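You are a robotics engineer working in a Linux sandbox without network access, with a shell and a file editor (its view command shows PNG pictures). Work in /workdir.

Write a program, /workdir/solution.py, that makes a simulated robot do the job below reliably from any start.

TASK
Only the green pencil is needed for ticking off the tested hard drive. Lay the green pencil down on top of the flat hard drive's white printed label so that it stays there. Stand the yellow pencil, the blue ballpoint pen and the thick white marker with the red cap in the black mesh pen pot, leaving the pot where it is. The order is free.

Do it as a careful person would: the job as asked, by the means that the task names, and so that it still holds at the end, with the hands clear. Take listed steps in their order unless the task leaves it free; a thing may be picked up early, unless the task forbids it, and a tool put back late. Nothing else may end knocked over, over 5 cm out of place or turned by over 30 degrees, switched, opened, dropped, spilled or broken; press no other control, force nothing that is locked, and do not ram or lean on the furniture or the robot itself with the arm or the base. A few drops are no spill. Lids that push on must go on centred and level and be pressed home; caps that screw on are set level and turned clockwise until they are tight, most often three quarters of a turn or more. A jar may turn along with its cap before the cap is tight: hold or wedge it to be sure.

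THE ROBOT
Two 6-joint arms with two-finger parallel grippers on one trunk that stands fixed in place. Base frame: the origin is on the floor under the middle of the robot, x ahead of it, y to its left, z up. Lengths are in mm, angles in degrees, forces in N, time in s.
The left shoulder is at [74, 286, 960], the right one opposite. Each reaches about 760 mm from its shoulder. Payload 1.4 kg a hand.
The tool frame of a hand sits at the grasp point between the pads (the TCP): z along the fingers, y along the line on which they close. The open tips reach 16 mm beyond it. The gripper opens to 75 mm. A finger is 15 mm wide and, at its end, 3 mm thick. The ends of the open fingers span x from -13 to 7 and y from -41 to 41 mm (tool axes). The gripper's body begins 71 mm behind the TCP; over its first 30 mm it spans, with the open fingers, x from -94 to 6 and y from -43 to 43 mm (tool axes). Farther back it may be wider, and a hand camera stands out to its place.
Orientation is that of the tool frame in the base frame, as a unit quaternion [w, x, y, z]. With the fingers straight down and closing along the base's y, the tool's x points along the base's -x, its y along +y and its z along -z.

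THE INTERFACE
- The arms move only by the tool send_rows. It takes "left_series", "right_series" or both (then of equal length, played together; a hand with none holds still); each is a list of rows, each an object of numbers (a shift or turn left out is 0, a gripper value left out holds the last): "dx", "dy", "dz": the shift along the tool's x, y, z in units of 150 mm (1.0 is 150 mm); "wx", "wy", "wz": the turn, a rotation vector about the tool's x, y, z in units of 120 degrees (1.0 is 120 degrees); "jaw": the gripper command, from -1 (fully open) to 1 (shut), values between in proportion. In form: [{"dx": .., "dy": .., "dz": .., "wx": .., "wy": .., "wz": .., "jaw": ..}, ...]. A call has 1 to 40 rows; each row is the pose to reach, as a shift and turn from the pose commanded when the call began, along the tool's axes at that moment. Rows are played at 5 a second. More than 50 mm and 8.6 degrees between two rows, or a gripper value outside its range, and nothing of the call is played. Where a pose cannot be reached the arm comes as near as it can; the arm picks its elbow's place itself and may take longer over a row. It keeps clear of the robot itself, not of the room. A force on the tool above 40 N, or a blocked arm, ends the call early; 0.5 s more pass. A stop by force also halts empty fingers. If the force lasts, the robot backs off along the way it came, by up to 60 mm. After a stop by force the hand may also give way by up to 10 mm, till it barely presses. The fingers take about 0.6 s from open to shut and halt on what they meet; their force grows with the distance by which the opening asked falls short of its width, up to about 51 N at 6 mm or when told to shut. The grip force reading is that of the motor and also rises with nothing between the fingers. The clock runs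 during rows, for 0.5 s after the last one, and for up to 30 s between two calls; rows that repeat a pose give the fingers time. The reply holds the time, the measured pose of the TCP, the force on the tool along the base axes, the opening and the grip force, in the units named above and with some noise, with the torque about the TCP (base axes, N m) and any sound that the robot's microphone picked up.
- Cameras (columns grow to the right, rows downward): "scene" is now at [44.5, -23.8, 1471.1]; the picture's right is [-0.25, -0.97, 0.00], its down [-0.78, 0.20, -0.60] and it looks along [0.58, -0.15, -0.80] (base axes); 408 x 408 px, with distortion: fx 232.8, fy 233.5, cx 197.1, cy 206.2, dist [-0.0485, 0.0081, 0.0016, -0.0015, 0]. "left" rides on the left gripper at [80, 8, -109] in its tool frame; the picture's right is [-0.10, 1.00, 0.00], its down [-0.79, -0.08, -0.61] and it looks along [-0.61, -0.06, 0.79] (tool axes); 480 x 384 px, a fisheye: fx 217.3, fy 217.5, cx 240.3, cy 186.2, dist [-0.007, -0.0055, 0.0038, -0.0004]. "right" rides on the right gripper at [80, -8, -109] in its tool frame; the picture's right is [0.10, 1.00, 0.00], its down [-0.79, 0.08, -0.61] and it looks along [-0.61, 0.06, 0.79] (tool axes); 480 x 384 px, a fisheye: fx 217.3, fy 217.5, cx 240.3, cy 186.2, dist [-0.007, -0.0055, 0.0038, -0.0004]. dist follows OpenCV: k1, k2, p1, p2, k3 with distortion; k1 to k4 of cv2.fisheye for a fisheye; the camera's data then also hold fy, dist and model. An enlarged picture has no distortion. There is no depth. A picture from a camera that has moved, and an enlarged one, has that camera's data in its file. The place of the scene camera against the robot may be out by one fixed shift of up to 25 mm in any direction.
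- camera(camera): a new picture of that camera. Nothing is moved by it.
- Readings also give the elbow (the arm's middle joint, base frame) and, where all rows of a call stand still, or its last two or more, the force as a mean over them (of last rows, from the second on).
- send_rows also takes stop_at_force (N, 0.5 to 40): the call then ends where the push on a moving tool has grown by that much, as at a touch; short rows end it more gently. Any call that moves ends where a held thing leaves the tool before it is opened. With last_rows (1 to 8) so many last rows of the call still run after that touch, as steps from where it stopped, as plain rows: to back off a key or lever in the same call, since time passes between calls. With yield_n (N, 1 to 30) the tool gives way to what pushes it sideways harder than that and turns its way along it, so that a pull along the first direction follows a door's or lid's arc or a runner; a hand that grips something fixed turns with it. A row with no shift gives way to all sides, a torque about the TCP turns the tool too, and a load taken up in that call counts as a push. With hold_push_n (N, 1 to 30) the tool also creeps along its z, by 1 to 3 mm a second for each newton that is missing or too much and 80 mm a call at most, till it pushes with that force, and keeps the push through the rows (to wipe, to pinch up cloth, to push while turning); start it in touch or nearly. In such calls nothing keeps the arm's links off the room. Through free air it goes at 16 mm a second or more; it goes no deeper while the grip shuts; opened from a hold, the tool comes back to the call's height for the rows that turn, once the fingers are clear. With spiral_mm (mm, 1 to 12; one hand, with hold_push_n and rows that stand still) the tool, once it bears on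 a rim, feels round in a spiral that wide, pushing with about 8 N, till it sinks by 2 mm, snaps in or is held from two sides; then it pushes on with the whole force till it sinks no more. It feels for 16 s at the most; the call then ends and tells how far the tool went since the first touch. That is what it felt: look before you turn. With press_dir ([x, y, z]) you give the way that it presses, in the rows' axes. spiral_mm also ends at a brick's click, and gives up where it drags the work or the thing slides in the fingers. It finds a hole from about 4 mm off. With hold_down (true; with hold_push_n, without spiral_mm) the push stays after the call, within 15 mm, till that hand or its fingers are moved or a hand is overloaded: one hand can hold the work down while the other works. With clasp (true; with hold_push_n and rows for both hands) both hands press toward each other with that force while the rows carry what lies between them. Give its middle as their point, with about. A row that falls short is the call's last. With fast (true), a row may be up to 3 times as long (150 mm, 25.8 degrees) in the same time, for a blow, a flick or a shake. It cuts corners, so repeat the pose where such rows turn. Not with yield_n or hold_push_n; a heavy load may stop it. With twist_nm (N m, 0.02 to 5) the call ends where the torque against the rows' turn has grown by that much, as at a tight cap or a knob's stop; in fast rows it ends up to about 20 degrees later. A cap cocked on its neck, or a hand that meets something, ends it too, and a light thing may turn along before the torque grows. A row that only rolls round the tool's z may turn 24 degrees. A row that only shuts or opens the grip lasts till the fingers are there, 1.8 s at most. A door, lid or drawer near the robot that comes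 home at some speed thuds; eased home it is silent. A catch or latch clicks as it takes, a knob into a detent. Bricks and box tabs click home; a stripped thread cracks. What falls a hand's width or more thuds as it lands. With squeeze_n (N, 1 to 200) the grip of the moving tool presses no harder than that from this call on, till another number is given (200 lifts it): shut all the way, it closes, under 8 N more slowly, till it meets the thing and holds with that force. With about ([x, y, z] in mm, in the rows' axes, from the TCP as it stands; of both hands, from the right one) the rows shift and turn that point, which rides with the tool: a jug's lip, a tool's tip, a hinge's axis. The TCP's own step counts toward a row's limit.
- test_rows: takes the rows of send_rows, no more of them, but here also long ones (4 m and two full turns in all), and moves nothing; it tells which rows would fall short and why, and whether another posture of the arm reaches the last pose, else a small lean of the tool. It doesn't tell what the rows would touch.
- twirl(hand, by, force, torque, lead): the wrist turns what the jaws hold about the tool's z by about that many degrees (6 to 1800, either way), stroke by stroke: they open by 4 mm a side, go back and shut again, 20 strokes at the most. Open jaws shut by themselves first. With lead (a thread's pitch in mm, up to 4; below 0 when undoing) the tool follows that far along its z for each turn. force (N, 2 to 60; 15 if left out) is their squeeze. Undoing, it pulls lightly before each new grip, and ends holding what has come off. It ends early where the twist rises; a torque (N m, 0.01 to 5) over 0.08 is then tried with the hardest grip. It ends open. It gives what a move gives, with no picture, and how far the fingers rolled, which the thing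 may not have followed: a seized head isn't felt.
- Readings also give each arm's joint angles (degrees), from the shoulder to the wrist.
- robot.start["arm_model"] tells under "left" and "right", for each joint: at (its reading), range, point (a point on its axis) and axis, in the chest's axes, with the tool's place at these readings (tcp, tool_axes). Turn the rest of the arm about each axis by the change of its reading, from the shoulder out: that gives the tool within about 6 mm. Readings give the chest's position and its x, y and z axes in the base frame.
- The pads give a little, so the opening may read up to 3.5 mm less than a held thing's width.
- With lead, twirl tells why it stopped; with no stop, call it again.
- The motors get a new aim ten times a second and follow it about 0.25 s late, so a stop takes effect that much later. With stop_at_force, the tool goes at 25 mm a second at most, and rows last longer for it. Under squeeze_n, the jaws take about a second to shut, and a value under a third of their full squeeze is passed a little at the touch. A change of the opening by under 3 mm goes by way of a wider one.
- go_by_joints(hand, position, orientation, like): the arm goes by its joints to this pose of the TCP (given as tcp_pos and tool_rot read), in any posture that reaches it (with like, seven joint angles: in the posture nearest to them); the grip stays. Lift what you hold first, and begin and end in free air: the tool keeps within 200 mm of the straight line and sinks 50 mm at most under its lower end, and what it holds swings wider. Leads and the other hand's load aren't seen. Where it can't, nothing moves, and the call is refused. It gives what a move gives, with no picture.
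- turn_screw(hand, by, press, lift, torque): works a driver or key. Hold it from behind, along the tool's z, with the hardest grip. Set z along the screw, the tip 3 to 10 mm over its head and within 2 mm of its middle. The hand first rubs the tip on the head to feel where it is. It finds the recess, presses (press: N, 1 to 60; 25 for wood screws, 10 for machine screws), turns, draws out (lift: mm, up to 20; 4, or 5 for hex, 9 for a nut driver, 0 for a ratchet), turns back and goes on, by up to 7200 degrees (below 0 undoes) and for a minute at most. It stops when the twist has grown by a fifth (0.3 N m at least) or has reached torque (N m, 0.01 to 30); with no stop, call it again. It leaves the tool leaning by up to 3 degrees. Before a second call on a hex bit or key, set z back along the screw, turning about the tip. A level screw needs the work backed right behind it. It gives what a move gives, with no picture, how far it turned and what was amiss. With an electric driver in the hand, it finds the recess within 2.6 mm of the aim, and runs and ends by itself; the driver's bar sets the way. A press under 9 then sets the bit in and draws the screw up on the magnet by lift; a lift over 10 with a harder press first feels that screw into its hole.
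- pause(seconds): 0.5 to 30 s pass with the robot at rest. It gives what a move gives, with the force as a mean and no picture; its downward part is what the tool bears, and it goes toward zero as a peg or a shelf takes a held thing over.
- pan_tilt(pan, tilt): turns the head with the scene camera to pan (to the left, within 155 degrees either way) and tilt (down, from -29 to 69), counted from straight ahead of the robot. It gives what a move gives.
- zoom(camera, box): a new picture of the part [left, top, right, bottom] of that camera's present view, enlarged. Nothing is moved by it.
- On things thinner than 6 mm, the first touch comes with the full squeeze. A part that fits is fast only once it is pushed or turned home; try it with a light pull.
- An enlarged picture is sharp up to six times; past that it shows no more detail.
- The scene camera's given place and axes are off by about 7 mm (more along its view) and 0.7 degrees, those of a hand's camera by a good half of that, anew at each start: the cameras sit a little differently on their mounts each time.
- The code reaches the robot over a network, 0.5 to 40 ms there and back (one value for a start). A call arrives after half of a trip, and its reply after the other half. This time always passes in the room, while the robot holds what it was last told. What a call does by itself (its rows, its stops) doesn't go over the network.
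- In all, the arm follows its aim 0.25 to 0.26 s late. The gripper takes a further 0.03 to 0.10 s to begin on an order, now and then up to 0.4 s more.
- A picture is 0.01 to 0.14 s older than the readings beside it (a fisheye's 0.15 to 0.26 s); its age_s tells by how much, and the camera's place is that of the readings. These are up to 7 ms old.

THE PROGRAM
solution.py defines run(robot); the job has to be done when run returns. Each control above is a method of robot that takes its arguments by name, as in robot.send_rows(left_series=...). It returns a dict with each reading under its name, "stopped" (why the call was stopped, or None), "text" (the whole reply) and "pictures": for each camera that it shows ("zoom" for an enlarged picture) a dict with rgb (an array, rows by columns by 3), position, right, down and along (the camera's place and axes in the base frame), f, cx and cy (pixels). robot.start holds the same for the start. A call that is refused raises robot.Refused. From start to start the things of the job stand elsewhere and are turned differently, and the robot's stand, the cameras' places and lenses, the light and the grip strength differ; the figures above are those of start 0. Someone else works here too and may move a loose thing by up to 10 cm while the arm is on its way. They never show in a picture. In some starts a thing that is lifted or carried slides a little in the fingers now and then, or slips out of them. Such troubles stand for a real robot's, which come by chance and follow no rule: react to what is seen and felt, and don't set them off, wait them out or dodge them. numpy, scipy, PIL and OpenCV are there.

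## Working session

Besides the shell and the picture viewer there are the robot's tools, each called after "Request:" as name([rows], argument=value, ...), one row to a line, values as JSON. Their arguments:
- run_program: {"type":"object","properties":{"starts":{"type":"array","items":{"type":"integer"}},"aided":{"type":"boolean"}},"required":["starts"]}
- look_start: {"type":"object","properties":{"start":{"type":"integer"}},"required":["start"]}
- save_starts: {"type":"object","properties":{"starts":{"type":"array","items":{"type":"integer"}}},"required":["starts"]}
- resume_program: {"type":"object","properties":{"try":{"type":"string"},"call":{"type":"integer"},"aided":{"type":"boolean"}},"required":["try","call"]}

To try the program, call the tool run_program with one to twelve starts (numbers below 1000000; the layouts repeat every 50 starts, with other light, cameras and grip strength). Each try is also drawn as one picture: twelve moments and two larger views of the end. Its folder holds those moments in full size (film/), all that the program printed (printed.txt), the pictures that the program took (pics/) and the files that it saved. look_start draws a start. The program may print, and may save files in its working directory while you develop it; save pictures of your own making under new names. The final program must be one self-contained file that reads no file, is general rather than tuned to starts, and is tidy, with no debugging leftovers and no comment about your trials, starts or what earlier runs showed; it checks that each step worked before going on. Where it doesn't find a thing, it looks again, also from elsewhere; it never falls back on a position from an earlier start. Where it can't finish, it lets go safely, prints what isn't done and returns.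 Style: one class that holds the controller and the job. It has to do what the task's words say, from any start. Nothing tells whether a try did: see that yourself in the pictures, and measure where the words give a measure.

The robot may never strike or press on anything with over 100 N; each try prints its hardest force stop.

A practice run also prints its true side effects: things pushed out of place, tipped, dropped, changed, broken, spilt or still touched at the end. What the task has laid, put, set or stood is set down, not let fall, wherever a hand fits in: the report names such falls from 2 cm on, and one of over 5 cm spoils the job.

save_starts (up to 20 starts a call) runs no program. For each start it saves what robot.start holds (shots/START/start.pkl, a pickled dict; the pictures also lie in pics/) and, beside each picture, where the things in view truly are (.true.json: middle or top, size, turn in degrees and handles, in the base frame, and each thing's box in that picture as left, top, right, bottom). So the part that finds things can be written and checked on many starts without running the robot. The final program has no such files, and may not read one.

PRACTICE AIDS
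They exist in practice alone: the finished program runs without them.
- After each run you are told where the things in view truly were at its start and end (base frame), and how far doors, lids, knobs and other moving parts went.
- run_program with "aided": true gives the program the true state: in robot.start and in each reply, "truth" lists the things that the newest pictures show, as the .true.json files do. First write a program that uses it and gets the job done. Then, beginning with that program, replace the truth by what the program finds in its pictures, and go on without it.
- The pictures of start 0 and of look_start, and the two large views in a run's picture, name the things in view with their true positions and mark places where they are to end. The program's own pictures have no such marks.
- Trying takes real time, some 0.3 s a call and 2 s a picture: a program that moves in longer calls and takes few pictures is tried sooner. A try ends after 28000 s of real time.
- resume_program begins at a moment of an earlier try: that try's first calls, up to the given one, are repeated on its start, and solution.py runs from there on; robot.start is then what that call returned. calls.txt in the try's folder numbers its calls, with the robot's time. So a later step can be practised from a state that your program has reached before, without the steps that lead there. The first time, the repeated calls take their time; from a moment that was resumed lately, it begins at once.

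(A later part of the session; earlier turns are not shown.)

```bash
cd /workdir; cat src/30_things.py
```

```text
# ---------------------------------------------------------------- finding things
# A pen's pose is (centre, direction); the direction points to its tip or cap.


def edge_field(grey):
    """The run of the edges in an image, as (cos, sin) of twice their angle, fading where they are weak."""
    across, down = (cv2.Sobel(blur(grey, 0.7), cv2.CV_32F, *order) / 8 for order in ((1, 0), (0, 1)))
    return np.dstack([down ** 2 - across ** 2, -2 * across * down]) / (across ** 2 + down ** 2 + 4e-4)[..., None]


def doubled(v):
    v = unit(v)
    return np.stack([v[..., 0] ** 2 - v[..., 1] ** 2, 2 * v[..., 0] * v[..., 1]], -1)


def colours(view):
    """How much each pixel shows of each colour that the things have, from 0 to 1."""
    if "colours" not in view:
        rgb = blur(view["rgb"].astype(np.float32), 0.6)
        lit = rgb[rgb.max(-1) > 6]
        cast = np.median(lit / lit.mean(-1, keepdims=True), axis=0) ** 0.6
        dark = min(np.percentile(lit.mean(-1), 35), 70)
        r, g, b = np.moveaxis(rgb / cast, -1, 0)
        low, high = np.minimum(np.minimum(r, g), b), np.maximum(np.maximum(r, g), b)
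        overexposed = 1 + np.clip((rgb.max(-1) - 200) / 50, 0, 1)

        def share(excess, start, full, of=np.maximum(high, blur(high, 3))):
            return np.clip((excess / (of + 15) - start) / (full - start), 0, 1)

        maps = dict(red=share(r - np.maximum(g, b) - (g - b).clip(0), 0.08, 0.38),
                    yellow=share((np.minimum(r, g) - b - (g - r).clip(0)) * overexposed, 0.18, 0.45),
                    green=share(g - np.maximum(r, b), 0.06, 0.28, high),
                    blue=share((b - np.maximum(r, g)) * overexposed, 0.09, 0.28),
                    white=np.clip((low - 1.8 * dark) / (dark + 20), 0, 1) * (1 - share(high - low, 0.2, 0.32)),
                    light=np.clip((high - 1.4 * dark) / (1.5 * dark + 15), 0, 1), vivid=share(high - low, 0.2, 0.4),
                    dark=blur(log_grey(view), 1.2) * -4, outline=edge_field(log_grey(view)))
        view["colours"] = {name: image.astype(np.float32) for name, image in maps.items()}
    return view["colours"]


def part_scores(view, kind, centres, directions, spacing=2.0, parts=None):
    """For each pose of a pen and each of its parts, how well the part stands out there (1 at best)."""
    pen, maps = PENS[kind], colours(view)
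    sideways = unit(np.cross(directions, centres - view["position"]))[..., None, :]
    scores = []
    for start, end, radius, colour, _ in parts or pen["parts"]:
        count = max(2, round((end - start) / spacing))
        beyond = np.arange(spacing / 2, 6, spacing)
        along = start + (np.arange(count) + 0.5) * (end - start) / count
        stations = np.concatenate([along, start - beyond, end + beyond]) - pen["length"] / 2
        axis = centres[..., None, :] + stations[:, None] * directions[..., None, :]
        middle = project(view, axis)
        side = project(view, axis + sideways) - middle

        def strips(name, offsets):
            return np.stack([sample(maps[name], middle + offset * side) for offset in offsets])

        if colour == "outline":
            run = doubled(middle[..., count - 1:count, :] - middle[..., :1, :])
            scores.append((strips(colour, (-radius, radius)) * run).sum(-1).mean(0)[..., :count].mean(-1))
            continue
        inner = strips(colour, np.array([-0.65, 0, 0.65]) * radius)
        if colour == "dark":
            ridge = inner.mean(0) - strips(colour, (-radius - 2.5, radius + 2.5)).max(0)
            scores.append(ridge.clip(0, 1)[..., :count].mean(-1))
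            continue
        if colour not in ("white", "light"):
            glare = strips("white", np.array([-0.65, 0, 0.65]) * radius)
            inner = np.maximum(inner, glare * np.maximum(inner.max(0), 0.25 * (colour == "green")))
        inner, outer = inner.mean(0), strips(colour, (-radius - 3, radius + 3)).mean(0)
        spill = inner[..., count:].sum(-1) * spacing / (end - start) * (0.6 if colour != "light" else 0)
        scores.append((inner - outer)[..., :count].mean(-1) - spill)
    return np.stack(scores, -1)


def pen_score(views, kind, centres, directions, spacing=2.0):
    weights = [part[4] for part in PENS[kind]["parts"]]
    return sum(part_scores(view, kind, centres, directions, spacing) @ weights for view in views) / len(views)


def climb(score, start, steps, rounds=6):
    """Pattern search for the greatest score(rows of parameters), with shrinking steps."""
    best, steps = np.array(start, float), np.array(steps, float)
    pattern = np.stack(combinations(*[(0, -1, 1)] * len(best)), -1)
    for _ in range(rounds):
        for _ in range(6):
            values = score(best + pattern * steps)
            best = best + pattern[values.argmax()] * steps
            if values.argmax() == 0:
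                break
        steps = steps * 0.6
    return best, values.max()


def settle_lying_pen(view, kind, centre, heading):
    """The best fit of a lying pen near a guess: a dict of centre, direction, score and the parts' scores."""
    def place(x):
        return centre + x[..., :1] * level(heading) + x[..., 1:2] * level(heading + 90), level(heading + x[..., 2])

    x, score = climb(lambda x: pen_score([view], kind, *place(x)), np.zeros(3), [2, 1, 1.2])
    return dict(centre=place(x)[0], direction=place(x)[1], score=score, parts=part_scores(view, kind, *place(x)))


def find_lying_pen(view, kind, farthest):
    """The pen as it lies on the bench, up to a greatest x; or None."""
    pen = PENS[kind]
    start, end, _, colour, _ = pen["parts"][0]
    image = colours(view)[colour]
    seeds = map_points(BENCH_Z + pen["radius"], 2).reshape(-1, 3)
    seeds = seeds[(sample(image, project(view, seeds)) > 0.3) & (seeds[:, 0] < farthest)]
    if len(seeds) == 0:
        return None
    flanks = [sum(sample(image, project(view, seeds + side * (pen["radius"] + 4) * level(angle))) for side in (-1, 1))
              for angle in (0, 45, 90, 135)]
    ridge = sample(image, project(view, seeds)) - np.min(flanks, 0) / 2
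    seeds = seeds[np.argsort(-ridge)[:3000:2]]
    angles = np.arange(0, 360, 4.0)
    centres = seeds[:, None] + level(angles) * (pen["length"] - start - end) / 2
    scores = pen_score([view], kind, centres, np.broadcast_to(level(angles), centres.shape), spacing=11.0)
    fits = []
    for _ in range(5):
        i, j = np.unravel_index(scores.argmax(), scores.shape)
        scores[(np.linalg.norm(centres - centres[i, j], axis=-1) < 25) & (level(angles) @ level(angles[j]) > 0)] = -1
        fits.append(settle_lying_pen(view, kind, centres[i, j], angles[j]))
    fits = [fit for fit in fits if fit["score"] > 0.45 and fit["parts"][1:].max() > 0.15]
    return max(fits, key=lambda fit: fit["score"], default=None)


def pencil_scale(view, pencil):
    """How long the pencil's painted part looks, as a share of its true length."""
    ends = []
    for station, inward in zip(PENCIL_PAINT, (1, -1)):
        along = station - PENS["green"]["length"] / 2 + inward * np.arange(-5, 12, 0.1)
        across = np.cross(UP, pencil["direction"]) * np.linspace(-1.5, 1.5, 5)[:, None, None]
        strip = pencil["centre"] + 3.3 * UP + along[:, None] * pencil["direction"] + across
        profile = sample(view["rgb"], project(view, strip)).mean(0)
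        gap = np.linalg.norm(profile - profile[-50:].mean(0), axis=-1)
        rise = (gap[:-20] - gap[20:]) / (gap[20:] + 40)
        near = slice(max(rise[:90].argmax() - 5, 0), rise[:90].argmax() + 25)
        slope = (-np.gradient(gap))[near].clip(0) ** 2
        ends.append(slope @ along[near] / (slope.sum() + 1e-9))
    return (ends[1] - ends[0]) / (PENCIL_PAINT[1] - PENCIL_PAINT[0])


def map_scale(view):
    """How large the top view shows things, by the pencils."""
    pencils = [find_lying_pen(view, kind, find_front_edge(view)[0] + WORK_DEPTH) for kind in ("yellow", "green")]
    scales = np.clip([pencil_scale(view, pencil) for pencil in pencils if pencil is not None], 0.95, 1.05)
    return (scales.sum() + 0.3) / (len(scales) + 0.3)


def find_pot(views):
    """The pot's middle on the bench and how well its two rings show there (1 at best)."""
    total = 0.0
    offsets = np.stack(np.meshgrid(np.arange(-44, 45.0), np.arange(-44, 45.0)), -1)
    for radius, height in POT_RINGS:
        points = map_points(height)
        band = np.exp(-0.5 * ((np.linalg.norm(offsets, axis=-1) - radius) / 1.2) ** 2)
        kernel = -doubled(offsets) * (band / band.sum())[..., None]
        for view in views:
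            field = edge_field(sample(log_grey(view), project(view, points))) * in_picture(view, points)[..., None]
            total = total + sum(cv2.filter2D(field[..., k], -1, kernel[..., k]) for k in (0, 1)) / (2 * len(views))
    points = map_points(BENCH_Z)
    i, j = np.unravel_index(total[1:-1, 1:-1].argmax(), np.subtract(total.shape, 2))
    shift = [peak_offset(total[i:i + 3, j + 1]), peak_offset(total[i + 1, j:j + 3]), 0]
    return points[i + 1, j + 1] + np.clip(shift, -1, 1), total[i + 1, j + 1]


def aimed_at_pot(view, pot):
    """A list of the view, turned so that it shows the pot right in its place; empty if it shows it elsewhere."""
    seen, score = find_pot([view])
    heading = bearing(pot - view["position"])
    beyond, aside = level(heading + np.array([0, 90])) @ (seen - pot)
    if score < 0.33 or abs(aside) > 4 or not -5 < beyond < 7.5:
        return []
    return [moved(view, view["position"], np.array([0, 0, heading - bearing(seen - view["position"]), 0, 0, 0]))]


def label_score(view, centres, headings):
    """How well the drive's label fits at each pose: evenly light inside, and darker just outside each of its sides."""
    def brightness(places):
        points = (centres[..., None, None, :] + places[..., :1] * level(headings)[..., None, None, :]
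                  + places[..., 1:] * level(headings + 90)[..., None, None, :])
        return sample(view["rgb"], project(view, points)).min(-1).astype(np.float32)

    def along_sides(depths):
        return brightness(np.concatenate([sides * LABEL_SIZE / 2 - depth * np.trunc(sides) for depth in depths], 1))

    steps = np.linspace(-0.85, 0.85, 12)
    sides = np.array([[np.roll([sign, step], axis) for step in steps] for axis in (0, 1) for sign in (-1, 1)])
    face = brightness(np.stack(combinations(steps, steps), -1)[None] * LABEL_SIZE / 2)
    white = np.percentile(face, 75, axis=-1, keepdims=True) + 5

    def shade(values):
        return (np.abs(values / white - 1) / 0.3 - 0.15).clip(0, 1).mean(-1)

    contrast = shade(along_sides((-1.5, -4))) - shade(along_sides((1.5, 4)))
    return (contrast.mean(-1) + contrast.min(-1)) / 2 - shade(face)[..., 0]


def settle_label(view, centre, heading):
    """The best fit of the label near a guess: a dict of centre, heading of its long side and score."""
    x, score = climb(lambda x: label_score(view, x[..., :3] * [1, 1, 0] + DRIVE_TOP * UP, x[..., 2]),
                     [centre[0], centre[1], heading], [2, 2, 3])
    return dict(centre=np.array([x[0], x[1], DRIVE_TOP]), heading=x[2], score=score)


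def find_label(view):
    """The label on the hard drive, or None."""
    points = map_points(DRIVE_TOP, 2)
    white = sample(colours(view)["white"], project(view, points))
    patches = blur(white, 10) - blur(white, 30)
    fits = []
    for i, j in np.argwhere((patches == ndimage.maximum_filter(patches, 15)) & (patches > 0.15)):
        x, y, headings = combinations(np.arange(-15, 16, 3), np.arange(-15, 16, 3), np.arange(0, 180, 6))
        centres = points[i, j] + np.stack([x, y, 0 * x], -1)
        best = label_score(view, centres, headings).argmax()
        fits.append(settle_label(view, centres[best], headings[best]))
    return max([fit for fit in fits if fit["score"] > 0.4], key=lambda fit: fit["score"], default=None)


def on_label(label, point):
    """A point's place along and across the label, from its middle."""
    return level(label["heading"] + np.array([0, 90])) @ (point - label["centre"])


def drive_points(label, height):
    along, across = combinations(*[np.linspace(-size / 2, size / 2, 16) for size in DRIVE_SIZE])
    offsets = np.stack([along, across], 1) @ level(label["heading"] + np.array([0, 90]))
    return label["centre"] * [1, 1, 0] + offsets + height * UP


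def shows_label(view, label):
    """Whether a view, in which the label may be partly hidden, shows it in the same place."""
    seen = settle_label(view, label["centre"], label["heading"])
    white = sample(colours(view)["white"], project(view, drive_points(label, DRIVE_TOP))).mean()
    return white > 0.2 and np.linalg.norm(seen["centre"] - label["centre"]) < 8


def pen_axis(kind, pen, spacing=4.0):
    half = PENS[kind]["length"] / 2
    return pen["centre"] + np.linspace(-half, half, round(2 * half / spacing))[:, None] * pen["direction"]


def standing_pose(kind, pot, foot, top):
    """Centre and way up of a pen in the pot, from its offsets (x, y) on the floor and at the height of the rim."""
    foot = pot + np.insert(foot, 2, POT_FLOOR - BENCH_Z, -1)
    up = unit(pot + np.insert(top, 2, POT_RIM - BENCH_Z, -1) - foot)
    return foot + up * PENS[kind]["length"] / 2, up


def crowding(kind, centres, directions, taken):
    """How deep a pen would reach into the pens in taken."""
    others = cKDTree(np.concatenate([pen_axis(*item) for item in taken.items()] + [np.zeros((1, 3))]))
    line = centres[..., None, :] + np.linspace(-60, 60, 5)[:, None] * directions[..., None, :]
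    return (PENS[kind]["radius"] + 5 - others.query(line)[0]).clip(0).mean(-1)


def find_standing_pen(views, kind, pot, taken):
    """The best fit of a pen that stands in the pot, apart from the pens in taken: centre, direction and score."""
    room = POT_INSIDE - PENS[kind]["radius"] + 1

    def score(x, sign, spacing):
        centres, ups = standing_pose(kind, pot, x[..., :2], x[..., 2:])
        foot, top = np.linalg.norm(x[..., :2], axis=-1), np.linalg.norm(x[..., 2:], axis=-1)
        misplaced = crowding(kind, centres, ups, taken) + (foot - room - 2).clip(0) + (top - room).clip(0)
        return pen_score(views, kind, centres, sign * ups, spacing) - 0.05 * misplaced + 0.001 * top

    disc = np.stack(combinations(np.arange(-32, 33, 8), np.arange(-32, 33, 8)), -1)
    disc = disc[np.linalg.norm(disc, axis=1) <= room + 1]
    radius, angle = combinations(np.array([0.3, 0.6, 0.8, 0.98]) * room, np.arange(0, 360, 9))
    tops = radius[:, None] * level(angle)[:, :2]
    starts = np.hstack([np.repeat(disc, len(tops), 0), np.tile(tops, (len(disc), 1))])
    fits = []
    for sign in (-1, 1):
        start = starts[score(starts, sign, 10.0).argmax()]
        x, value = climb(lambda x: score(x, sign, 4.0), start, [4, 4, 2, 2], rounds=4)
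        centre, up = standing_pose(kind, pot, x[:2], x[2:])
        fits.append(dict(centre=centre, direction=sign * up, score=value))
    return max(fits, key=lambda fit: fit["score"])


def find_leaning_pen(views, kind, pot, taken):
    """The same for a pen that hardly shows: it is sought only leaning on the rim, and rather far from the others."""
    angle, foot, top = combinations(np.arange(0, 360, 2), (16, 20, 24), (31, 33))
    out = level(angle)[:, :2]
    centres, ups = standing_pose(kind, pot, foot[:, None] * out, top[:, None] * out)
    scores = pen_score(views, kind, centres, -ups)
    company = sum(np.exp(-np.linalg.norm(centres - pen["centre"], axis=1) / 30) for pen in taken.values())
    best = (scores - 0.5 * company).argmax()
    return dict(centre=centres[best], direction=-ups[best], score=scores[best])


def find_held_pen(views, kind, pen, grip, axes):
    """The best fit of a pen near where it is taken to be, if it may have shifted or swung about the grip; None unless
    it shows there from two sides. Its outline counts too, as its colours fade against a light background."""
    across = np.cross(pen["direction"], axes[:, 1])
    outline = [(12, PENS[kind]["length"] - 16, PENS[kind]["radius"], "outline", 1.0)]

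    def place(x):
        spin = turn(x[..., 3:4] * axes[:, 1] + x[..., 4:5] * across)
        shift = x[..., :3] @ np.stack([pen["direction"], axes[:, 1], across])
        return grip + shift + apply(spin, pen["centre"] - grip), apply(spin, pen["direction"])

    def shown(x, spacing):
        return np.array([0.65 * pen_score([view], kind, *place(x), spacing)
                         + 0.35 * part_scores(view, kind, *place(x), spacing, outline)[..., 0] for view in views])

    def score(x, spacing):
        return shown(x, spacing).mean(0) - ((x / [150, 130, 130, 300, 40]) ** 2).sum(-1)

    shifts = np.arange(-28, 29, 4)
    starts = np.stack(combinations([0], shifts, shifts, np.arange(-48, 49, 4), [-4, 0, 4]), -1)
    scores, fits = score(starts, 14.0), []
    for _ in range(3):
        start = starts[scores.argmax()]
        scores[np.abs(starts - start).max(1) < 9] = -1
        fits.append(climb(lambda x: score(x, 4.0), start, [6, 2, 2, 1.5, 1.5], rounds=5))
    x, value = max(fits, key=lambda fit: fit[1])
    if parallax([view for view, clear in zip(views, shown(x, 4.0) > 0.36) if clear], grip) < 0.4:
        return None
    return dict(centre=place(x)[0], direction=place(x)[1], score=value)


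def find_front_edge(view):
    """The bench's front edge, as x at y = 0 and its slope: the farthest long straight line before the things."""
    rise = np.abs(np.gradient(blur(sample(log_grey(view), project(view, map_points(BENCH_Z))), 1.0), axis=0))
    x, slope = np.meshgrid(np.arange(300, 500.0), np.linspace(-0.06, 0.06, 41), indexing="ij")
    y = np.arange(-420, 421, 10.0)
    rows = x[..., None] + slope[..., None] * y - MAP_CORNER[0]
    strength = np.percentile(sample(rise, np.stack([y - MAP_CORNER[1] + 0 * rows, rows], -1)), 25, axis=-1)
    i = np.nonzero(strength.max(1) > 0.6 * strength.max())[0].max()
    return x[i, 0], slope[0, strength[i].argmax()]


def find_clutter(view, known, edge):
    """Points on the outside of whatever may stand where the top view shows neither bare bench nor a known thing."""
    def disc(size):
        return cv2.getStructuringElement(cv2.MORPH_ELLIPSE, (size, size))

    grey = blur(log_grey(view), 1.2)
    sharp = np.hypot(*np.gradient(grey))
    points = map_points(BENCH_Z)
    bench = points[..., 0] > edge[0] + edge[1] * points[..., 1] + 6
    shown = cv2.erode((view["rgb"].max(-1) > 0).astype(np.uint8), disc(9)) > 0
    busy = (sharp > 5.5 * np.median(sharp[bench & shown])) | (colours(view)["vivid"] > 0.5) | ~shown
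    spared = np.zeros(grey.shape, np.uint8)
    for outline in known:
        cv2.fillConvexPoly(spared, cv2.convexHull(project(view, outline).astype(np.int32)), 1)
    mask = (busy & bench & (cv2.dilate(spared, disc(19)) == 0)).astype(np.uint8)
    _, labels, stats, _ = cv2.connectedComponentsWithStats(mask)
    mask &= (stats[:, cv2.CC_STAT_AREA] > 220)[labels]
    mask = ndimage.binary_fill_holes(cv2.morphologyEx(mask, cv2.MORPH_CLOSE, disc(15)))
    mask = cv2.morphologyEx(mask.astype(np.uint8), cv2.MORPH_OPEN, disc(11))
    grid = np.stack([map_points(BENCH_Z + height, 8) for height in range(0, 140, 8)], 2)
    pixels = project(view, grid).clip(0, np.subtract(mask.shape[::-1], 1))
    solid = np.logical_and.accumulate(sample(mask, pixels) > 0, axis=2)
    return grid[solid & ~ndimage.binary_erosion(solid, border_value=1)]
```

```bash
cd /workdir; cat dev/hooks.py; ls runs/048_start426/pics | tail -15; cat runs/048_start426/printed.txt | head -40
```

```text
# ---- development hooks (not part of the final program)
import pickle, time, traceback
np.set_printoptions(precision=1, suppress=True, linewidth=200)
LOG = []; REC = []; CNT = [0]
def log(*a): LOG.append(f'[{len(REC)}] ' + ' '.join(str(x) for x in a))
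class Recorder:
    def __init__(s, robot): s._r = robot; s.start = robot.start; s.Refused = robot.Refused; s.truth = robot.start.get('truth', [])
    def __getattr__(s, n):
        def f(**kw):
            r = getattr(s._r, n)(**kw); REC.append((n, kw, r)); s.truth = r.get('truth', s.truth)
            if r.get('stopped'): log('STOP', r['stopped'][:200])
            for l in r.get('text', '').split('\n'):
                if 'sound' in l or 'heard' in l: log('SOUND', l[:150])
            return r
        return f
def near_truth(j, name, p):
    T = [t for t in j.robot.truth if t['name'] == name and 'centre' in t]
    return min(T, key=lambda t: np.linalg.norm(np.array(t['centre']) - p)) if T else None
NAME = dict(marker='marker pen', blue='pen', red='pen', black='pen', yellow='pencil', green='pencil')
def rel_err(j, kind, pen):
    pot = near_truth(j, 'pen pot', j.pot)
    if pot is None: return ''
    off = np.array(pot['centre']) - j.pot - 49 * UP; t = near_truth(j, NAME[kind], pen['centre'] + off)
    return '' if t is None else f"err {(pen['centre'] + off - t['centre']).round().astype(int)}"
def draw(j, views, pens, tag):
    ims = []
    for v in views:
        im = (255 * (v['rgb'].clip(0, 255) / 255.) ** .7).astype(np.uint8)[:, :, ::-1].copy()
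        for k, p in pens.items():
            for q in project(v, pen_axis(k, p, 12)): cv2.circle(im, tuple(np.clip(q, -999, 999).astype(int).tolist()), 1, (255, 0, 255), -1)
        if j.pot is not None:
            for r, z in POT_RINGS:
                for q in project(v, j.pot * [1, 1, 0] + z * UP + r * level(np.arange(0, 360, 20.))): cv2.circle(im, tuple(np.clip(q, -999, 999).astype(int).tolist()), 1, (0, 255, 255), -1)
        ims.append(cv2.resize(im, (int(im.shape[1] * 408 / im.shape[0]), 408)))
    CNT[0] += 1; cv2.imwrite(f'dbg_{len(REC):03d}_{tag}.jpg', np.hstack(ims))
def safe(f):
    def g(*a, **k):
        try: f(*a, **k)
        except Exception: log('HOOK', traceback.format_exc()[-200:])
    return g
def hook(name, after):
    after = safe(after)
    f = getattr(PenTidier, name)
    def g(s, *a, **k):
        t0 = time.process_time(); r = f(s, *a, **k); after(s, r, time.process_time() - t0, *a, **k); return r
    setattr(PenTidier, name, g)
def fhook(name, after):
    after = safe(after)
    f = globals()[name]
    def g(*a, **k):
        r = f(*a, **k); after(r, *a, **k); return r
    globals()[name] = g
PREV = {}
def h_look(s, r, dt, hand):
    if r is None: log('LOOK FAILED', hand, s.pose(hand)[0]); return
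    e = np.r_[s.error[hand][0], rotvec(s.error[hand][1])]; log('  look', hand, e, 'd', e - PREV.get(hand, e)); PREV[hand] = e
    r['hidden'] = 1
    if s.pose(hand)[0][2] < 900: draw(s, [r], s.lying, 'look')
hook('look', h_look)
hook('watch', lambda s, r, dt, hand, *a: r is None and log('WATCH FAILED', hand))
hook('survey', lambda s, r, dt: log('survey', f'lift {s.scene_lift:.0f} pot', s.pot, 'label', s.label and round(s.label['score'], 2), {k: round(float(p['score']), 2) for k, p in s.lying.items()}, f'{dt:.0f}s'))
hook('measure_mount', lambda s, r, dt, hand: log('mount', hand, s.mount[hand]))
hook('check_lying_pen', lambda s, r, dt, view, kind: log('  lying', kind, s.lying[kind]['centre']))
hook('plan', lambda s, r, dt, kind: log('NO PLAN', kind) if r is None else log('PLAN', kind, r['hand'], r['end'], 'pitch', np.degrees(np.arcsin(r['direction'][2] * r['end'])).round(), 'restage' if r['spots'] else '', 'skew', r['skew'], f'{dt:.0f}s'))
def h_touch(s, r, dt, hand, goal, hs, *a):
    log('touch', s.pose(hand)[0] - goal[0], rotvec(s.pose(hand)[1] @ goal[1].T), 'F', s.now[hand + '_force'], f'lag {s.reading(hand)[0][2] - s.aim[hand][0][2]:.1f}')
    if s.held[hand] and s.pose(hand)[0][2] > 850:
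        k = s.held[hand]['kind']; p = s.held_pen(hand); log('  release', k, slot(s, p), rel_err(s, k, p))
def slot(s, p):
    a, b = (on_plane(p['centre'], p['direction'], z) - s.pot for z in (POT_FLOOR, POT_RIM))
    return f"{np.linalg.norm(a[:2]):.0f}@{bearing(a):.0f}>{np.linalg.norm(b[:2]):.0f}@{bearing(b):.0f} {np.degrees(np.arccos(abs(p['direction'][2]))):.0f}deg"
hook('touch_down', h_touch)
hook('set_opening', lambda s, r, dt, hand, o: o == 0 and log('grip', s.opening(hand), s.now[hand + '_grip_force']))
VIEWS = []
hook('pot_views', lambda s, r, dt, *a: VIEWS.__setitem__(slice(None), r))
def h_pens(s, r, dt):
    log('standing', '; '.join(f"{k} {p['score']:.2f} {slot(s, p)} {rel_err(s, k, p)}" for k, p in s.standing.items()))
    draw(s, VIEWS, s.standing, 'pot')
hook('check_pot', h_pens)
J = []
def h_held(r, views, kind, pen, *a):
    if r is None: log('HELD NOT SEEN', kind, len(views)); draw(J[0], views, {kind: pen}, 'unseen'); return
    log('held', kind, f"{r['score']:.2f}", [round(float(pen_score([v], kind, r['centre'], r['direction'])), 2) for v in views], 'shift', r['centre'] - pen['centre'], f"{np.degrees(np.arccos(min(1, r['direction'] @ pen['direction']))):.1f}deg", rel_err(J[0], kind, r)); draw(J[0], views, {kind: r}, 'held')
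fhook('find_held_pen', h_held)
fhook('aimed_at_pot', lambda r, view, pot: r or log('VIEW REJECTED', view['position'], find_pot([view])[0] - pot))
_settle = settle_lying_pen
def h_settle(r, view, kind, centre, heading):
    if 'hidden' in view and centre[2] < 770: log('  seen', kind, f"{r['score']:.2f}", r['centre'] - centre, f"{bearing(r['direction']) - heading:.1f}")
fhook('settle_lying_pen', h_settle)
fhook('settle_label', lambda r, view, centre, heading: 'hidden' in view and log('  seen label', f"{r['score']:.2f}", r['centre'] - centre, sample(colours(view)['white'], project(view, drive_points(r, DRIVE_TOP))).mean().round(2)))
def h_ins(s, r, dt, grip, slots, obstacles, seen=None):
    if s.held[grip['hand']] is not None:
        gap = s.clearance(grip['hand'], *r[1], hand_balls(2 * PENS[grip['kind']]['radius'] + 6), obstacles)
        log('  insertion', f'cost {r[0]:.1f} gap {gap:.0f} az {bearing(r[1][1][:, 2]):.0f} tilt {np.degrees(np.arccos(-r[1][1][2, 2])):.0f} way {r[2]}')
hook('best_insertion', h_ins)
_print = print
def print(*a):
    log('PRINT', *a); _print(f'[{len(REC)}]', *[str(x)[:110] for x in a])
def run(robot):
    j = PenTidier(Recorder(robot)); J.append(j)
    try: j.work()
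    except Exception:
        log(traceback.format_exc()); _print(traceback.format_exc()[-400:])
    open('log.txt', 'w').write('\n'.join(LOG) + '\n')
    pickle.dump((robot.start, REC), open('rec.pkl', 'wb'))
253_zoom.png
254_zoom.json
254_zoom.png
255_zoom.json
255_zoom.png
256_zoom.json
256_zoom.png
257_zoom.json
257_zoom.png
258_zoom.json
258_zoom.png
259_zoom.json
259_zoom.png
260_zoom.json
260_zoom.png
[85] Trying again: the right hand has lost the blue ballpoint pen
```

```bash
cd /workdir; awk '{print $4}' runs/048_start426/calls.txt | uniq -c | tr '\n' ';'; echo; ls -la --time-style=full-iso runs/048_start426/ runs/048_start426/pics | tail -40; cat runs/048_start426/calls.txt | head -5; free -m; df -h /workdir /tmp
```

```text
      2 send_rows;      1 pan_tilt;      1 camera;     13 zoom;      1 send_rows;      1 camera;      1 zoom;      1 send_rows;      1 camera;      1 zoom;      4 send_rows;      1 camera;     15 send_rows;      1 camera;     13 send_rows;      1 pan_tilt;      1 camera;     10 zoom;      2 send_rows;      1 camera;     14 send_rows;      1 go_by_joints;      1 send_rows;      1 go_by_joints;      1 send_rows;      1 pan_tilt;      1 camera;     11 zoom;      1 send_rows;      1 camera;      1 zoom;      1 send_rows;      1 camera;      1 zoom;      4 send_rows;      1 camera;     16 send_rows;      1 zoom;      1 send_rows;      1 camera;      1 zoom;      1 send_rows;      1 camera;      1 zoom;     25 send_rows;      1 pan_tilt;      1 camera;     11 zoom;      1 send_rows;      1 camera;      1 zoom;      1 send_rows;      1 camera;      1 zoom;      4 send_rows;      1 camera;     15 send_rows;      1 camera;     15 send_rows;      1 pan_tilt;      1 camera;     10 zoom;
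-rw-r--r-- 1 agent agent    193 1970-01-01 00:00:00.000000000 +0000 200_zoom.json
-rw-r--r-- 1 agent agent 297301 1970-01-01 00:00:00.000000000 +0000 200_zoom.png
-rw-r--r-- 1 agent agent    192 1970-01-01 00:00:00.000000000 +0000 201_zoom.json
-rw-r--r-- 1 agent agent 264640 1970-01-01 00:00:00.000000000 +0000 201_zoom.png
-rw-r--r-- 1 agent agent    193 1970-01-01 00:00:00.000000000 +0000 202_zoom.json
-rw-r--r-- 1 agent agent 277937 1970-01-01 00:00:00.000000000 +0000 202_zoom.png
-rw-r--r-- 1 agent agent    270 1970-01-01 00:00:00.000000000 +0000 204_left.json
-rw-r--r-- 1 agent agent 236654 1970-01-01 00:00:00.000000000 +0000 204_left.png
-rw-r--r-- 1 agent agent    192 1970-01-01 00:00:00.000000000 +0000 205_zoom.json
-rw-r--r-- 1 agent agent 326716 1970-01-01 00:00:00.000000000 +0000 205_zoom.png
-rw-r--r-- 1 agent agent    274 1970-01-01 00:00:00.000000000 +0000 208_right.json
-rw-r--r-- 1 agent agent 239683 1970-01-01 00:00:00.000000000 +0000 208_right.png
-rw-r--r-- 1 agent agent    198 1970-01-01 00:00:00.000000000 +0000 209_zoom.json
-rw-r--r-- 1 agent agent 319327 1970-01-01 00:00:00.000000000 +0000 209_zoom.png
-rw-r--r-- 1 agent agent    273 1970-01-01 00:00:00.000000000 +0000 215_left.json
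-rw-r--r-- 1 agent agent 218669 1970-01-01 00:00:00.000000000 +0000 215_left.png
-rw-r--r-- 1 agent agent    270 1970-01-01 00:00:00.000000000 +0000 232_left.json
-rw-r--r-- 1 agent agent 214399 1970-01-01 00:00:00.000000000 +0000 232_left.png
-rw-r--r-- 1 agent agent    271 1970-01-01 00:00:00.000000000 +0000 250_scene.json
-rw-r--r-- 1 agent agent 274357 1970-01-01 00:00:00.000000000 +0000 250_scene.png
-rw-r--r-- 1 agent agent    192 1970-01-01 00:00:00.000000000 +0000 251_zoom.json
-rw-r--r-- 1 agent agent 268354 1970-01-01 00:00:00.000000000 +0000 251_zoom.png
-rw-r--r-- 1 agent agent    191 1970-01-01 00:00:00.000000000 +0000 252_zoom.json
-rw-r--r-- 1 agent agent 257998 1970-01-01 00:00:00.000000000 +0000 252_zoom.png
-rw-r--r-- 1 agent agent    193 1970-01-01 00:00:00.000000000 +0000 253_zoom.json
-rw-r--r-- 1 agent agent 281959 1970-01-01 00:00:00.000000000 +0000 253_zoom.png
-rw-r--r-- 1 agent agent    192 1970-01-01 00:00:00.000000000 +0000 254_zoom.json
-rw-r--r-- 1 agent agent 258861 1970-01-01 00:00:00.000000000 +0000 254_zoom.png
-rw-r--r-- 1 agent agent    193 1970-01-01 00:00:00.000000000 +0000 255_zoom.json
-rw-r--r-- 1 agent agent 289016 1970-01-01 00:00:00.000000000 +0000 255_zoom.png
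-rw-r--r-- 1 agent agent    192 1970-01-01 00:00:00.000000000 +0000 256_zoom.json
-rw-r--r-- 1 agent agent 269067 1970-01-01 00:00:00.000000000 +0000 256_zoom.png
-rw-r--r-- 1 agent agent    193 1970-01-01 00:00:00.000000000 +0000 257_zoom.json
-rw-r--r-- 1 agent agent 285670 1970-01-01 00:00:00.000000000 +0000 257_zoom.png
-rw-r--r-- 1 agent agent    192 1970-01-01 00:00:00.000000000 +0000 258_zoom.json
-rw-r--r-- 1 agent agent 261900 1970-01-01 00:00:00.000000000 +0000 258_zoom.png
-rw-r--r-- 1 agent agent    193 1970-01-01 00:00:00.000000000 +0000 259_zoom.json
-rw-r--r-- 1 agent agent 297135 1970-01-01 00:00:00.000000000 +0000 259_zoom.png
-rw-r--r-- 1 agent agent    192 1970-01-01 00:00:00.000000000 +0000 260_zoom.json
-rw-r--r-- 1 agent agent 264794 1970-01-01 00:00:00.000000000 +0000 260_zoom.png
1 4.5 s send_rows
2 9.3 s send_rows
3 10.3 s pan_tilt
4 10.3 s camera
5 10.4 s zoom
               total        used        free      shared  buff/cache   available
Mem:            3984         397        3383          13         459        3587
Swap:              0           0           0
Filesystem      Size  Used Avail Use% Mounted on
/dev/vda        252G   18G   64G  22% /
/dev/vda        252G   18G   64G  22% /
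```

```bash
cd /workdir; cat src/20_pictures.py; cat runs/048_start434/log.txt | tail -60
```

```text
# ---------------------------------------------------------------- pictures
# A view is a picture's dict with "axes" (columns: right, down, along) and "position" in the map's frame.


def as_view(picture):
    axes = np.array([picture["right"], picture["down"], picture["along"]], float).T
    return dict(picture, axes=Rotation.from_matrix(axes).as_matrix(), position=np.array(picture["position"], float),
                cx=picture["cx"] - 0.5, cy=picture["cy"] - 0.5)


def project(view, points):
    """Pixels (column, row) of points."""
    local = (points - view["position"]) @ view["axes"]
    x, y, z = local[..., 0], local[..., 1], local[..., 2]
    k = view.get("dist")
    if view.get("model") == "fisheye":
        r = np.hypot(x, y) + 1e-9
        angle = np.arctan2(r, z)
        a2 = angle * angle
        scale = angle * (1 + a2 * (k[0] + a2 * (k[1] + a2 * (k[2] + a2 * k[3])))) / r
        u, v = x * scale, y * scale
    else:
        u, v = x / np.maximum(z, 1e-3), y / np.maximum(z, 1e-3)
        if k is not None:
            r2 = u * u + v * v
            scale = 1 + r2 * (k[0] + r2 * (k[1] + r2 * k[4]))
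            u, v = (u * scale + 2 * k[2] * u * v + k[3] * (r2 + 2 * u * u),
                    v * scale + k[2] * (r2 + 2 * v * v) + 2 * k[3] * u * v)
    return np.stack([view["cx"] + view["f"] * u, view["cy"] + view.get("fy", view["f"]) * v], -1)


def in_picture(view, points, border=2):
    size = np.array(view["rgb"].shape[1::-1])
    pixels = project(view, points)
    ahead = unit(points - view["position"]) @ view["axes"][:, 2] > np.cos(np.radians(FIELD_OF_VIEW))
    return ahead & (pixels >= border).all(-1) & (pixels <= size - 1 - border).all(-1)


def sample(image, pixels):
    """Bilinear values of an image at an array of pixels of any shape; 0 outside."""
    flat = pixels.reshape(-1, 2).astype(np.float32)
    grid = np.concatenate([flat, np.zeros((-len(flat) % 1024, 2), np.float32)]).reshape(-1, 1024, 2)
    values = cv2.remap(image, grid, None, cv2.INTER_LINEAR)
    return values.reshape((-1,) + image.shape[2:])[:len(flat)].reshape(pixels.shape[:-1] + image.shape[2:])


def on_plane(origin, rays, height):
    return origin + rays * ((height - origin[2]) / rays[..., 2:])


def blur(image, sigma):
    return cv2.GaussianBlur(image, (0, 0), sigma)


def map_points(height, step=1):
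    """The map's grid at a height: rows run along x and columns along y."""
    x, y = np.meshgrid(np.arange(0, MAP_SIZE[0], step), np.arange(0, MAP_SIZE[1], step), indexing="ij")
    return np.stack([x + MAP_CORNER[0], y + MAP_CORNER[1], np.full(x.shape, float(height))], -1)


def parallax(views, point):
    """The sine of the widest angle, seen from above, between the lines from a point to the cameras."""
    sides = np.reshape([level(bearing(view["position"] - point)) for view in views], (-1, 3))
    return np.abs(np.cross(sides[:, None], sides)).max(initial=0)


def zoom_box(view, points):
    """The square part of a view that shows the points."""
    pixels, size = project(view, points), np.array(view["rgb"].shape[1::-1])
    half = np.clip(np.ptp(pixels, axis=0).max() / 2 + 8, 34, 115)
    middle = np.clip((pixels.min(0) + pixels.max(0)) / 2, half, size - 1 - half)
    return np.concatenate([middle - half, middle + half])


def tile_boxes(view):
    """Parts of the scene camera's view that cover the map at about its grain when enlarged."""
    corners = project(view, map_points(BENCH_Z)[[10, -20]][:, [40, -40]]).reshape(-1, 2)
    size = view["rgb"].shape[0] * view["f"] / 1050
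    low, high = corners.min(0).clip(0), corners.max(0).clip(0, view["rgb"].shape[0] - 1)
    counts = np.ceil((high - low - size) / (0.94 * size)).astype(int) + 1
    return [[u, v, u + size, v + size] for u, v in product(*map(np.linspace, low, high - size, counts))]


def top_view(tiles):
    """Blends views from one place into one that looks straight down from there, at 1 mm a pixel on the bench."""
    points = map_points(BENCH_Z)
    total, weights = 0.0, 1e-6
    for tile in tiles:
        weight = cv2.distanceTransform(in_picture(tile, points).astype(np.uint8), cv2.DIST_L2, 3).clip(0, 200) ** 2
        total = total + weight[..., None] * sample(tile["rgb"].astype(np.float32), project(tile, points))
        weights = weights + weight[..., None]
    eye = tiles[0]["position"]
    return dict(rgb=(total / weights).astype(np.float32), position=eye, f=eye[2] - BENCH_Z,
                axes=np.array([[0.0, 1, 0], [1, 0, 0], [0, 0, -1]]),
                cx=eye[1] - MAP_CORNER[1], cy=eye[0] - MAP_CORNER[0])


def log_grey(view):
    return np.log(view["rgb"].astype(np.float32).mean(-1) + 8)


def grain(image, valid):
    """The fine pattern of a top view, at even contrast."""
    mask = valid.astype(np.float32)

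    def smooth(values, sigma):
        return blur(values * mask, sigma) / (blur(mask, sigma) + 1e-4)

    band = smooth(image, 1.5) - smooth(image, 6)
    return band / np.sqrt(smooth(band * band, 6) + 1e-4) * mask


def match_grain(view, hidden, bench, reach, half):
    """Pairs of (ray in the view's own axes, point on the bench) from patches that the view shares with the map."""
    points = map_points(BENCH_Z)
    pixels = project(view, points)
    distance = np.linalg.norm(points - view["position"], axis=-1)
    valid = in_picture(view, points) & (sample(hidden, pixels) == 0)
    valid &= distance < GRAZING * (view["position"][2] - BENCH_Z)
    pattern = grain(sample(log_grey(view), pixels), valid)
    whole = cv2.blur(valid.astype(np.float32), (2 * half, 2 * half)) > 0.85
    bench = np.pad(bench, reach)
    seen, found = [], []
    for i in range(half, MAP_SIZE[0] - half, half):
        for j in range(half, MAP_SIZE[1] - half, half):
            if not whole[i, j]:
                continue
            fit = cv2.matchTemplate(bench[i - half:i + half + 2 * reach + 1, j - half:j + half + 2 * reach + 1],
                                    pattern[i - half:i + half + 1, j - half:j + half + 1], cv2.TM_CCORR_NORMED)
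            a, b = np.unravel_index(np.argmax(fit), fit.shape)
            if 0 < a < 2 * reach and 0 < b < 2 * reach and fit[a, b] > 0.35:
                shift = [a - reach + peak_offset(fit[a - 1:a + 2, b]), b - reach + peak_offset(fit[a, b - 1:b + 2]), 0]
                seen.append(points[i, j])
                found.append(points[i, j] + shift)
    seen, found = np.reshape(seen, (-1, 3)), np.reshape(found, (-1, 3))
    if reach > 5 and len(seen) >= 6:
        _, agree = cv2.estimateAffine2D(seen[:, :2].astype(np.float32), found[:, :2].astype(np.float32),
                                        ransacReprojThreshold=6 if reach > 20 else 4)
        seen, found = seen[agree.ravel() > 0], found[agree.ravel() > 0]
    return (seen - view["position"]) @ view["axes"], found


def peak_offset(three):
    return 0.5 * (three[0] - three[2]) / (three[0] - 2 * three[1] + three[2] - 1e-9)


def moved(view, pivot, change):
    """The view after a turn (first three numbers) about a pivot and a shift (last three)."""
    spin = turn(change[:3])
    return dict(view, axes=spin @ view["axes"], position=pivot + spin @ (view["position"] - pivot) + change[3:])


def register(view, hidden, bench, pivot, doubt):
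    """Turn about the pivot and shift that fit a hand's view to the map; None if none does."""
    change = np.zeros(6)
    for reach, half in ((doubt, 22), (10, 16), (4, 16)):
        rays, points = match_grain(moved(view, pivot, change), hidden, bench, reach, half)
        if len(rays) < 6:
            return None

        def misfit(x):
            shifted = moved(view, pivot, x)
            gap = on_plane(shifted["position"], rays @ shifted["axes"].T, BENCH_Z) - points
            return np.concatenate([gap[:, :2].ravel(), x[:3] / doubt * 10, x[3:] / doubt * 2])

        result = least_squares(misfit, change, loss="cauchy", f_scale=3 if reach > 10 else 0.8)
        change = result.x
    good = np.linalg.norm(result.fun[:-6].reshape(-1, 2), axis=1) < 1.2
    return change if good.sum() >= 20 and good.mean() > 0.25 else None


def finger_tip(view, guess):
    """Pixel of the dark fingertip near a guess, against a light background; None if it does not stand out."""
    left, top = np.maximum(np.round(guess).astype(int) - 55, 0)
    window = blur(view["rgb"].astype(np.float32).mean(-1), 0.7)[top:top + 120, left:left + 110]
    back, finger = np.median(window[:10]), np.percentile(window, 2)
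    _, labels = cv2.connectedComponents((window < (back + finger) / 2).astype(np.uint8))
    rows, columns = np.nonzero(labels == np.bincount(labels[-1], minlength=2)[1:].argmax() + 1)
    if back < 1.4 * finger + 6 or len(rows) < 150 or rows.min() < 10:
        return None
    end = rows < rows.min() + 5
    if np.ptp(columns[end]) > 20:
        return None
    return np.array([left + columns[end].mean(), top + rows[end].mean() - 2.8])


def own_hand_mask(view, tcp, axes, opening):
    """The pixels of a hand's view that its own fingers and body cover."""
    mask = np.zeros(view["rgb"].shape[:2], np.uint8)
    parts = [[[x, side * (opening / 2 + y), z + 2] for z, low, high, thick in FINGER[i:i + 2]
              for x in (low - 2, high + 2) for y in (-3, thick + 3)] for side in (-1, 1) for i in range(4)]
    parts.append([[x, y, z] for x in (-94, 10) for y in np.linspace(-75, 75, 7) for z in (-60, -100)])
    for part in parts:
        outline = project(view, tcp + np.array(part) @ axes.T).clip(-3000, 3000)
        cv2.fillConvexPoly(mask, cv2.convexHull(outline.astype(np.int32)), 1)
    return mask
[507] NO PLAN green
[507] PRINT Trying again: no way to reach the green pencil
[523] survey lift -19 pot [561.8  97.6 760. ] label 0.48 {'green': 0.85} 3s
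[523] NO PLAN green
[525]   look right [-12.9  15.4 -15.5  -0.5  -1.   -0.9] d [ 0.9 -2.   0.8 -0.2 -0.3  0.1]
[525]   seen green 0.72 [-1.1  8.7  0. ] -0.0
[525]   seen green 0.72 [0.  4.5 0. ] 0.0
[525]   lying green [ 663.2 -142.7  767.8]
[526] NO PLAN green
[526] PRINT Trying again: no way to reach the green pencil
[542] survey lift -19 pot [561.8  97.6 760. ] label 0.49 {'green': 0.85} 4s
[542] NO PLAN green
[544]   look right [-13.8  17.9 -16.3  -0.3  -0.8  -1. ] d [-1.   2.5 -0.9  0.1  0.2 -0.1]
[544]   seen green 0.54 [-1.2 11.   0. ] -0.1
[544]   seen green 0.53 [-0.3  5.8  0. ] 0.0
[544]   lying green [ 663.2 -142.6  767.8]
[545] NO PLAN green
[545] PRINT Trying again: no way to reach the green pencil
[561] survey lift -19 pot [561.8  97.6 760. ] label 0.48 {'green': 0.85} 4s
[561] NO PLAN green
[563]   look right [-14.1  18.2 -16.3  -0.3  -0.8  -1. ] d [-0.3  0.3  0.   0.  -0.   0. ]
[563]   seen green 0.56 [-1.6 11.3  0. ] 0.0
[563]   seen green 0.55 [-0.7  6.1  0. ] 0.0
[563]   lying green [ 663.2 -142.6  767.8]
[564] NO PLAN green
[564] PRINT Trying again: no way to reach the green pencil
[580] survey lift -19 pot [561.8  97.6 760. ] label 0.49 {'green': 0.85} 3s
[580] NO PLAN green
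[582]   look right [-13.2  14.5 -15.9  -0.3  -0.9  -1.3] d [ 0.9 -3.8  0.5 -0.  -0.  -0.2]
[582]   seen green 0.72 [-0.8  8.7  0. ] -0.1
[582]   seen green 0.72 [0.3 4.3 0. ] 0.0
[582]   lying green [ 663.2 -142.6  767.8]
[583] NO PLAN green
[583] PRINT Trying again: no way to reach the green pencil
[599] survey lift -19 pot [561.8  97.6 760. ] label 0.48 {'green': 0.85} 3s
[599] NO PLAN green
[601]   look right [-12.6  15.5 -15.1  -0.5  -1.   -0.9] d [ 0.6  1.   0.7 -0.2 -0.1  0.3]
[601]   seen green 0.74 [-0.8  8.4  0. ] 0.0
[601]   seen green 0.74 [-0.   4.1  0. ] 0.1
[601]   lying green [ 663.  -142.6  767.8]
[602] NO PLAN green
[602] PRINT Trying again: no way to reach the green pencil
[618] survey lift -19 pot [561.8  97.6 760. ] label 0.48 {'green': 0.85} 4s
[618] NO PLAN green
[620]   look right [-12.5  15.5 -15.5  -0.5  -1.   -0.9] d [ 0.1 -0.  -0.4  0.  -0.   0. ]
[620]   seen green 0.73 [-1.3  8.1  0. ] 0.1
[620]   seen green 0.73 [-0.  4.  0.] 0.1
[620]   lying green [ 663.1 -142.6  767.8]
[621] NO PLAN green
[621] PRINT Trying again: no way to reach the green pencil
[637] survey lift -19 pot [561.8  97.6 760. ] label 0.49 {'green': 0.85} 4s
[637] NO PLAN green
[639]   look right [-12.5  15.2 -15.2  -0.5  -1.   -1. ] d [ 0.  -0.2  0.3 -0.  -0.  -0.1]
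[639]   seen green 0.72 [-0.5  8.4  0. ] 0.1
[639]   seen green 0.72 [0.7 4.1 0. ] 0.0
[639]   lying green [ 663.2 -142.6  767.8]
[640] NO PLAN green
[640] PRINT Trying again: no way to reach the green pencil
[656] survey lift -19 pot [561.8  97.6 760. ] label 0.48 {'green': 0.86} 4s
[656] PRINT Not done: green pencil
```

```bash
cd /workdir; cat dev/lib.py dev/replay.py dev/t_plan.py; cat runs/048_start426/pics/250_scene.json; cat runs/048_start426/pics/260_zoom.json; dmesg 2>/dev/null | tail -5
```

```text
import glob,pickle,sys,time,os
for f in sorted(glob.glob('/workdir/src/*.py')): exec(compile(open(f).read(),f,'exec'))
np.set_printoptions(precision=1,suppress=True,linewidth=200)
STARTS=[1,2,5,8,14,15,19,24,27,28]
def rd(r,h):
    w,x,y,z=r[h+'_tool_rot']; return np.array(r[h+'_tcp_pos']),Rotation.from_quat([x,y,z,w]).as_matrix()
def truths(k):
    T={}
    for r in k.values():
        for t in r.get('truth',[]):
            if 'centre' in t: T[(t['name'],tuple(t['centre']))]=t
    T=list(T.values()); o={}
    pc=sorted([t for t in T if t['name']=='pencil'],key=lambda t:t['centre'][1]); o['green'],o['yellow']=pc[0],pc[-1]
    for t in T:
        if t['name']=='pen' and t['centre'][2]<800:o['blue']=t
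        if t['name']=='pen' and t['tilt']==83:o['red']=t
        if t['name']=='pen' and t['tilt']==91:o['black']=t
        if t['name']=='marker pen':o['marker']=t
        if t['name']=='pen pot':o['pot']=t
        if t['name']=='hard drive':o['drive']=t
    return o
gam=lambda i,g=0.6:(255*(np.clip(i,0,255)/255.)**g).astype(np.uint8)[:,:,::-1].copy()
import pickle,sys,os
class Stop(BaseException): pass
def replay(run,n):
    """state of the run's own program just before call n+1"""
    g={}; src=open(f'/workdir/runs/{run}/solution.py').read().split('# ---- development hooks')[0]; exec(compile(src,'sol','exec'),g)
    start,REC=pickle.load(open(f'/workdir/runs/{run}/rec.pkl','rb'))
    class R:
        Refused=KeyError; i=0
        def __getattr__(s,name):
            def f(**kw):
                if s.i>=n: raise Stop()
                assert REC[s.i][0]==name,(s.i,name,REC[s.i][0]); s.i+=1; return REC[s.i-1][2]
            return f
    r=R(); r.start=start; j=g['PenTidier'](r)
    try: j.work()
    except Stop: pass
    return j,g,REC
exec(open('dev/lib.py').read())
def make(s):
    r=pickle.load(open(f'shots/{s}/start.pkl','rb'))
    import json
    T=truths({i:dict(truth=(lambda j: j if isinstance(j,list) else j.get('things',j.get('truth')))(json.load(open(f)))) for i,f in enumerate(glob.glob(f'shots/{s}/pics/*.true.json'))})
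    class R: start=r
    j=PenTidier(R()); j.now=dict(r)
    for h,sg in(('left',1),('right',-1)):
        x,y,z,w=Rotation.from_matrix(tool_axes(np.array(15*sg),np.array(100))).as_quat(); j.now[h+'_tcp_pos']=[470,450*sg,1170]; j.now[h+'_tool_rot']=[w,x,y,z]; j.aim[h]=j.reading(h)
    j.scene=dict(position=np.array([45,0,1470.])); j.map=1
    j.pot=np.array(T['pot']['centre'])*[1,1,0]+760*UP
    j.lying={k:dict(centre=np.array(T[k]['centre']),direction=level(np.array(T[k]['yaw']))) for k in('marker','blue','yellow','green')}
    for k in('red','black'):
        c=np.array(T[k]['centre']); j.standing[k]=dict(centre=c,direction=-unit(UP+0.12*unit((c-j.pot)*[1,1,0])))
    j.label=dict(centre=np.array(T['drive']['centre'])*[1,1,0]+DRIVE_TOP*UP,heading=T['drive']['yaw'])
    e=min(p['centre'][0] for p in j.lying.values()); j.edge=(340+50*((e-360)//50 if e<460 else 2),0.)
    return j
if __name__=='__main__':
  for s in map(int,sys.argv[1:]):
    j=make(s); o=[]; t0=time.time()
    for kind in('blue','marker','yellow','green'):
        txt=kind[0]+':'
        for it in range(3):
            try: j.tries[kind]+=1; g=j.plan(kind); spots=g['spots']
            except RuntimeError as e: txt+=' FAIL'; break
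            h=g['hand']; ob=j.obstacles(h,[kind]); pc,pp=j.best_pick(g,ob); al=np.degrees(np.arcsin(g['direction'][2]*g['end']))
            txt+=f" {h[0]}{g['end']:+d} a{al:.0f} p{pc:.1f}"
            if spots is not None:
                c,pose=j.best_landing(g,*spots,LAYING_ROLLS,ob); j.lying[kind]=dict(centre=pose[0]+pose[1]@g['centre'],direction=pose[1]@g['direction']); txt+=' >>'; continue
            if kind=='green': txt+=f" l{j.best_landing(g,*j.label_spots(h),LAYING_ROLLS,j.obstacles(h,[kind,'drive']))[0]:.1f}"; break
            c,(p,R),rise=j.best_insertion(g,j.slots_for(kind),ob); up=-g['end']*R@g['direction']; gap=j.clearance(h,p,R,hand_balls(2*PENS[kind]['radius']+6),ob)
            txt+=f" i{c:.1f} gap{gap:.0f} az{bearing(R[:,2]):.0f}"
            sg=distance_to([(cKDTree(pen_axis(k,q,1)),PENS[k]['radius']) for k,q in j.standing.items()],pen_axis(kind,dict(centre=p+R@g['centre'],direction=up))[2:]).min()-PENS[kind]['radius']; txt+=f" s{sg:.0f} l{np.degrees(np.arccos(up[2])):.0f}@{bearing(up):.0f}"
            cen=p+R@g['centre']; foot=cen-up*PENS[kind]['length']/2; out=unit(up*[1,1,0]); top=j.pot+98*UP+out*(37-PENS[kind]['radius']); u=unit(top-foot) if kind!='marker' else UP
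            j.standing[kind]=dict(centre=foot+u*PENS[kind]['length']/2,direction=u); del j.lying[kind]; break
        o.append(txt)
    print(s,' | '.join(o),round(time.time()-t0),flush=True)
{"position": [49.5, -0.1, 1473.3], "right": [-0.0009, -1.0, 0.0], "down": [-0.7879, 0.0007, -0.6158], "along": [0.6158, -0.0006, -0.7879], "f": 228.7, "cx": 197.1, "cy": 206.2, "fy": 229.4, "dist": [-0.0485, 0.0081, 0.0016, -0.0015, 0], "model": "radial", "age_s": 0.049}{"position": [49.5, -0.1, 1473.3], "right": [-0.0009, -1.0, 0.0], "down": [-0.7879, 0.0007, -0.6158], "along": [0.6158, -0.0006, -0.7879], "f": 989.7, "cx": -370.3, "cy": 54.6, "age_s": 0.035}
```

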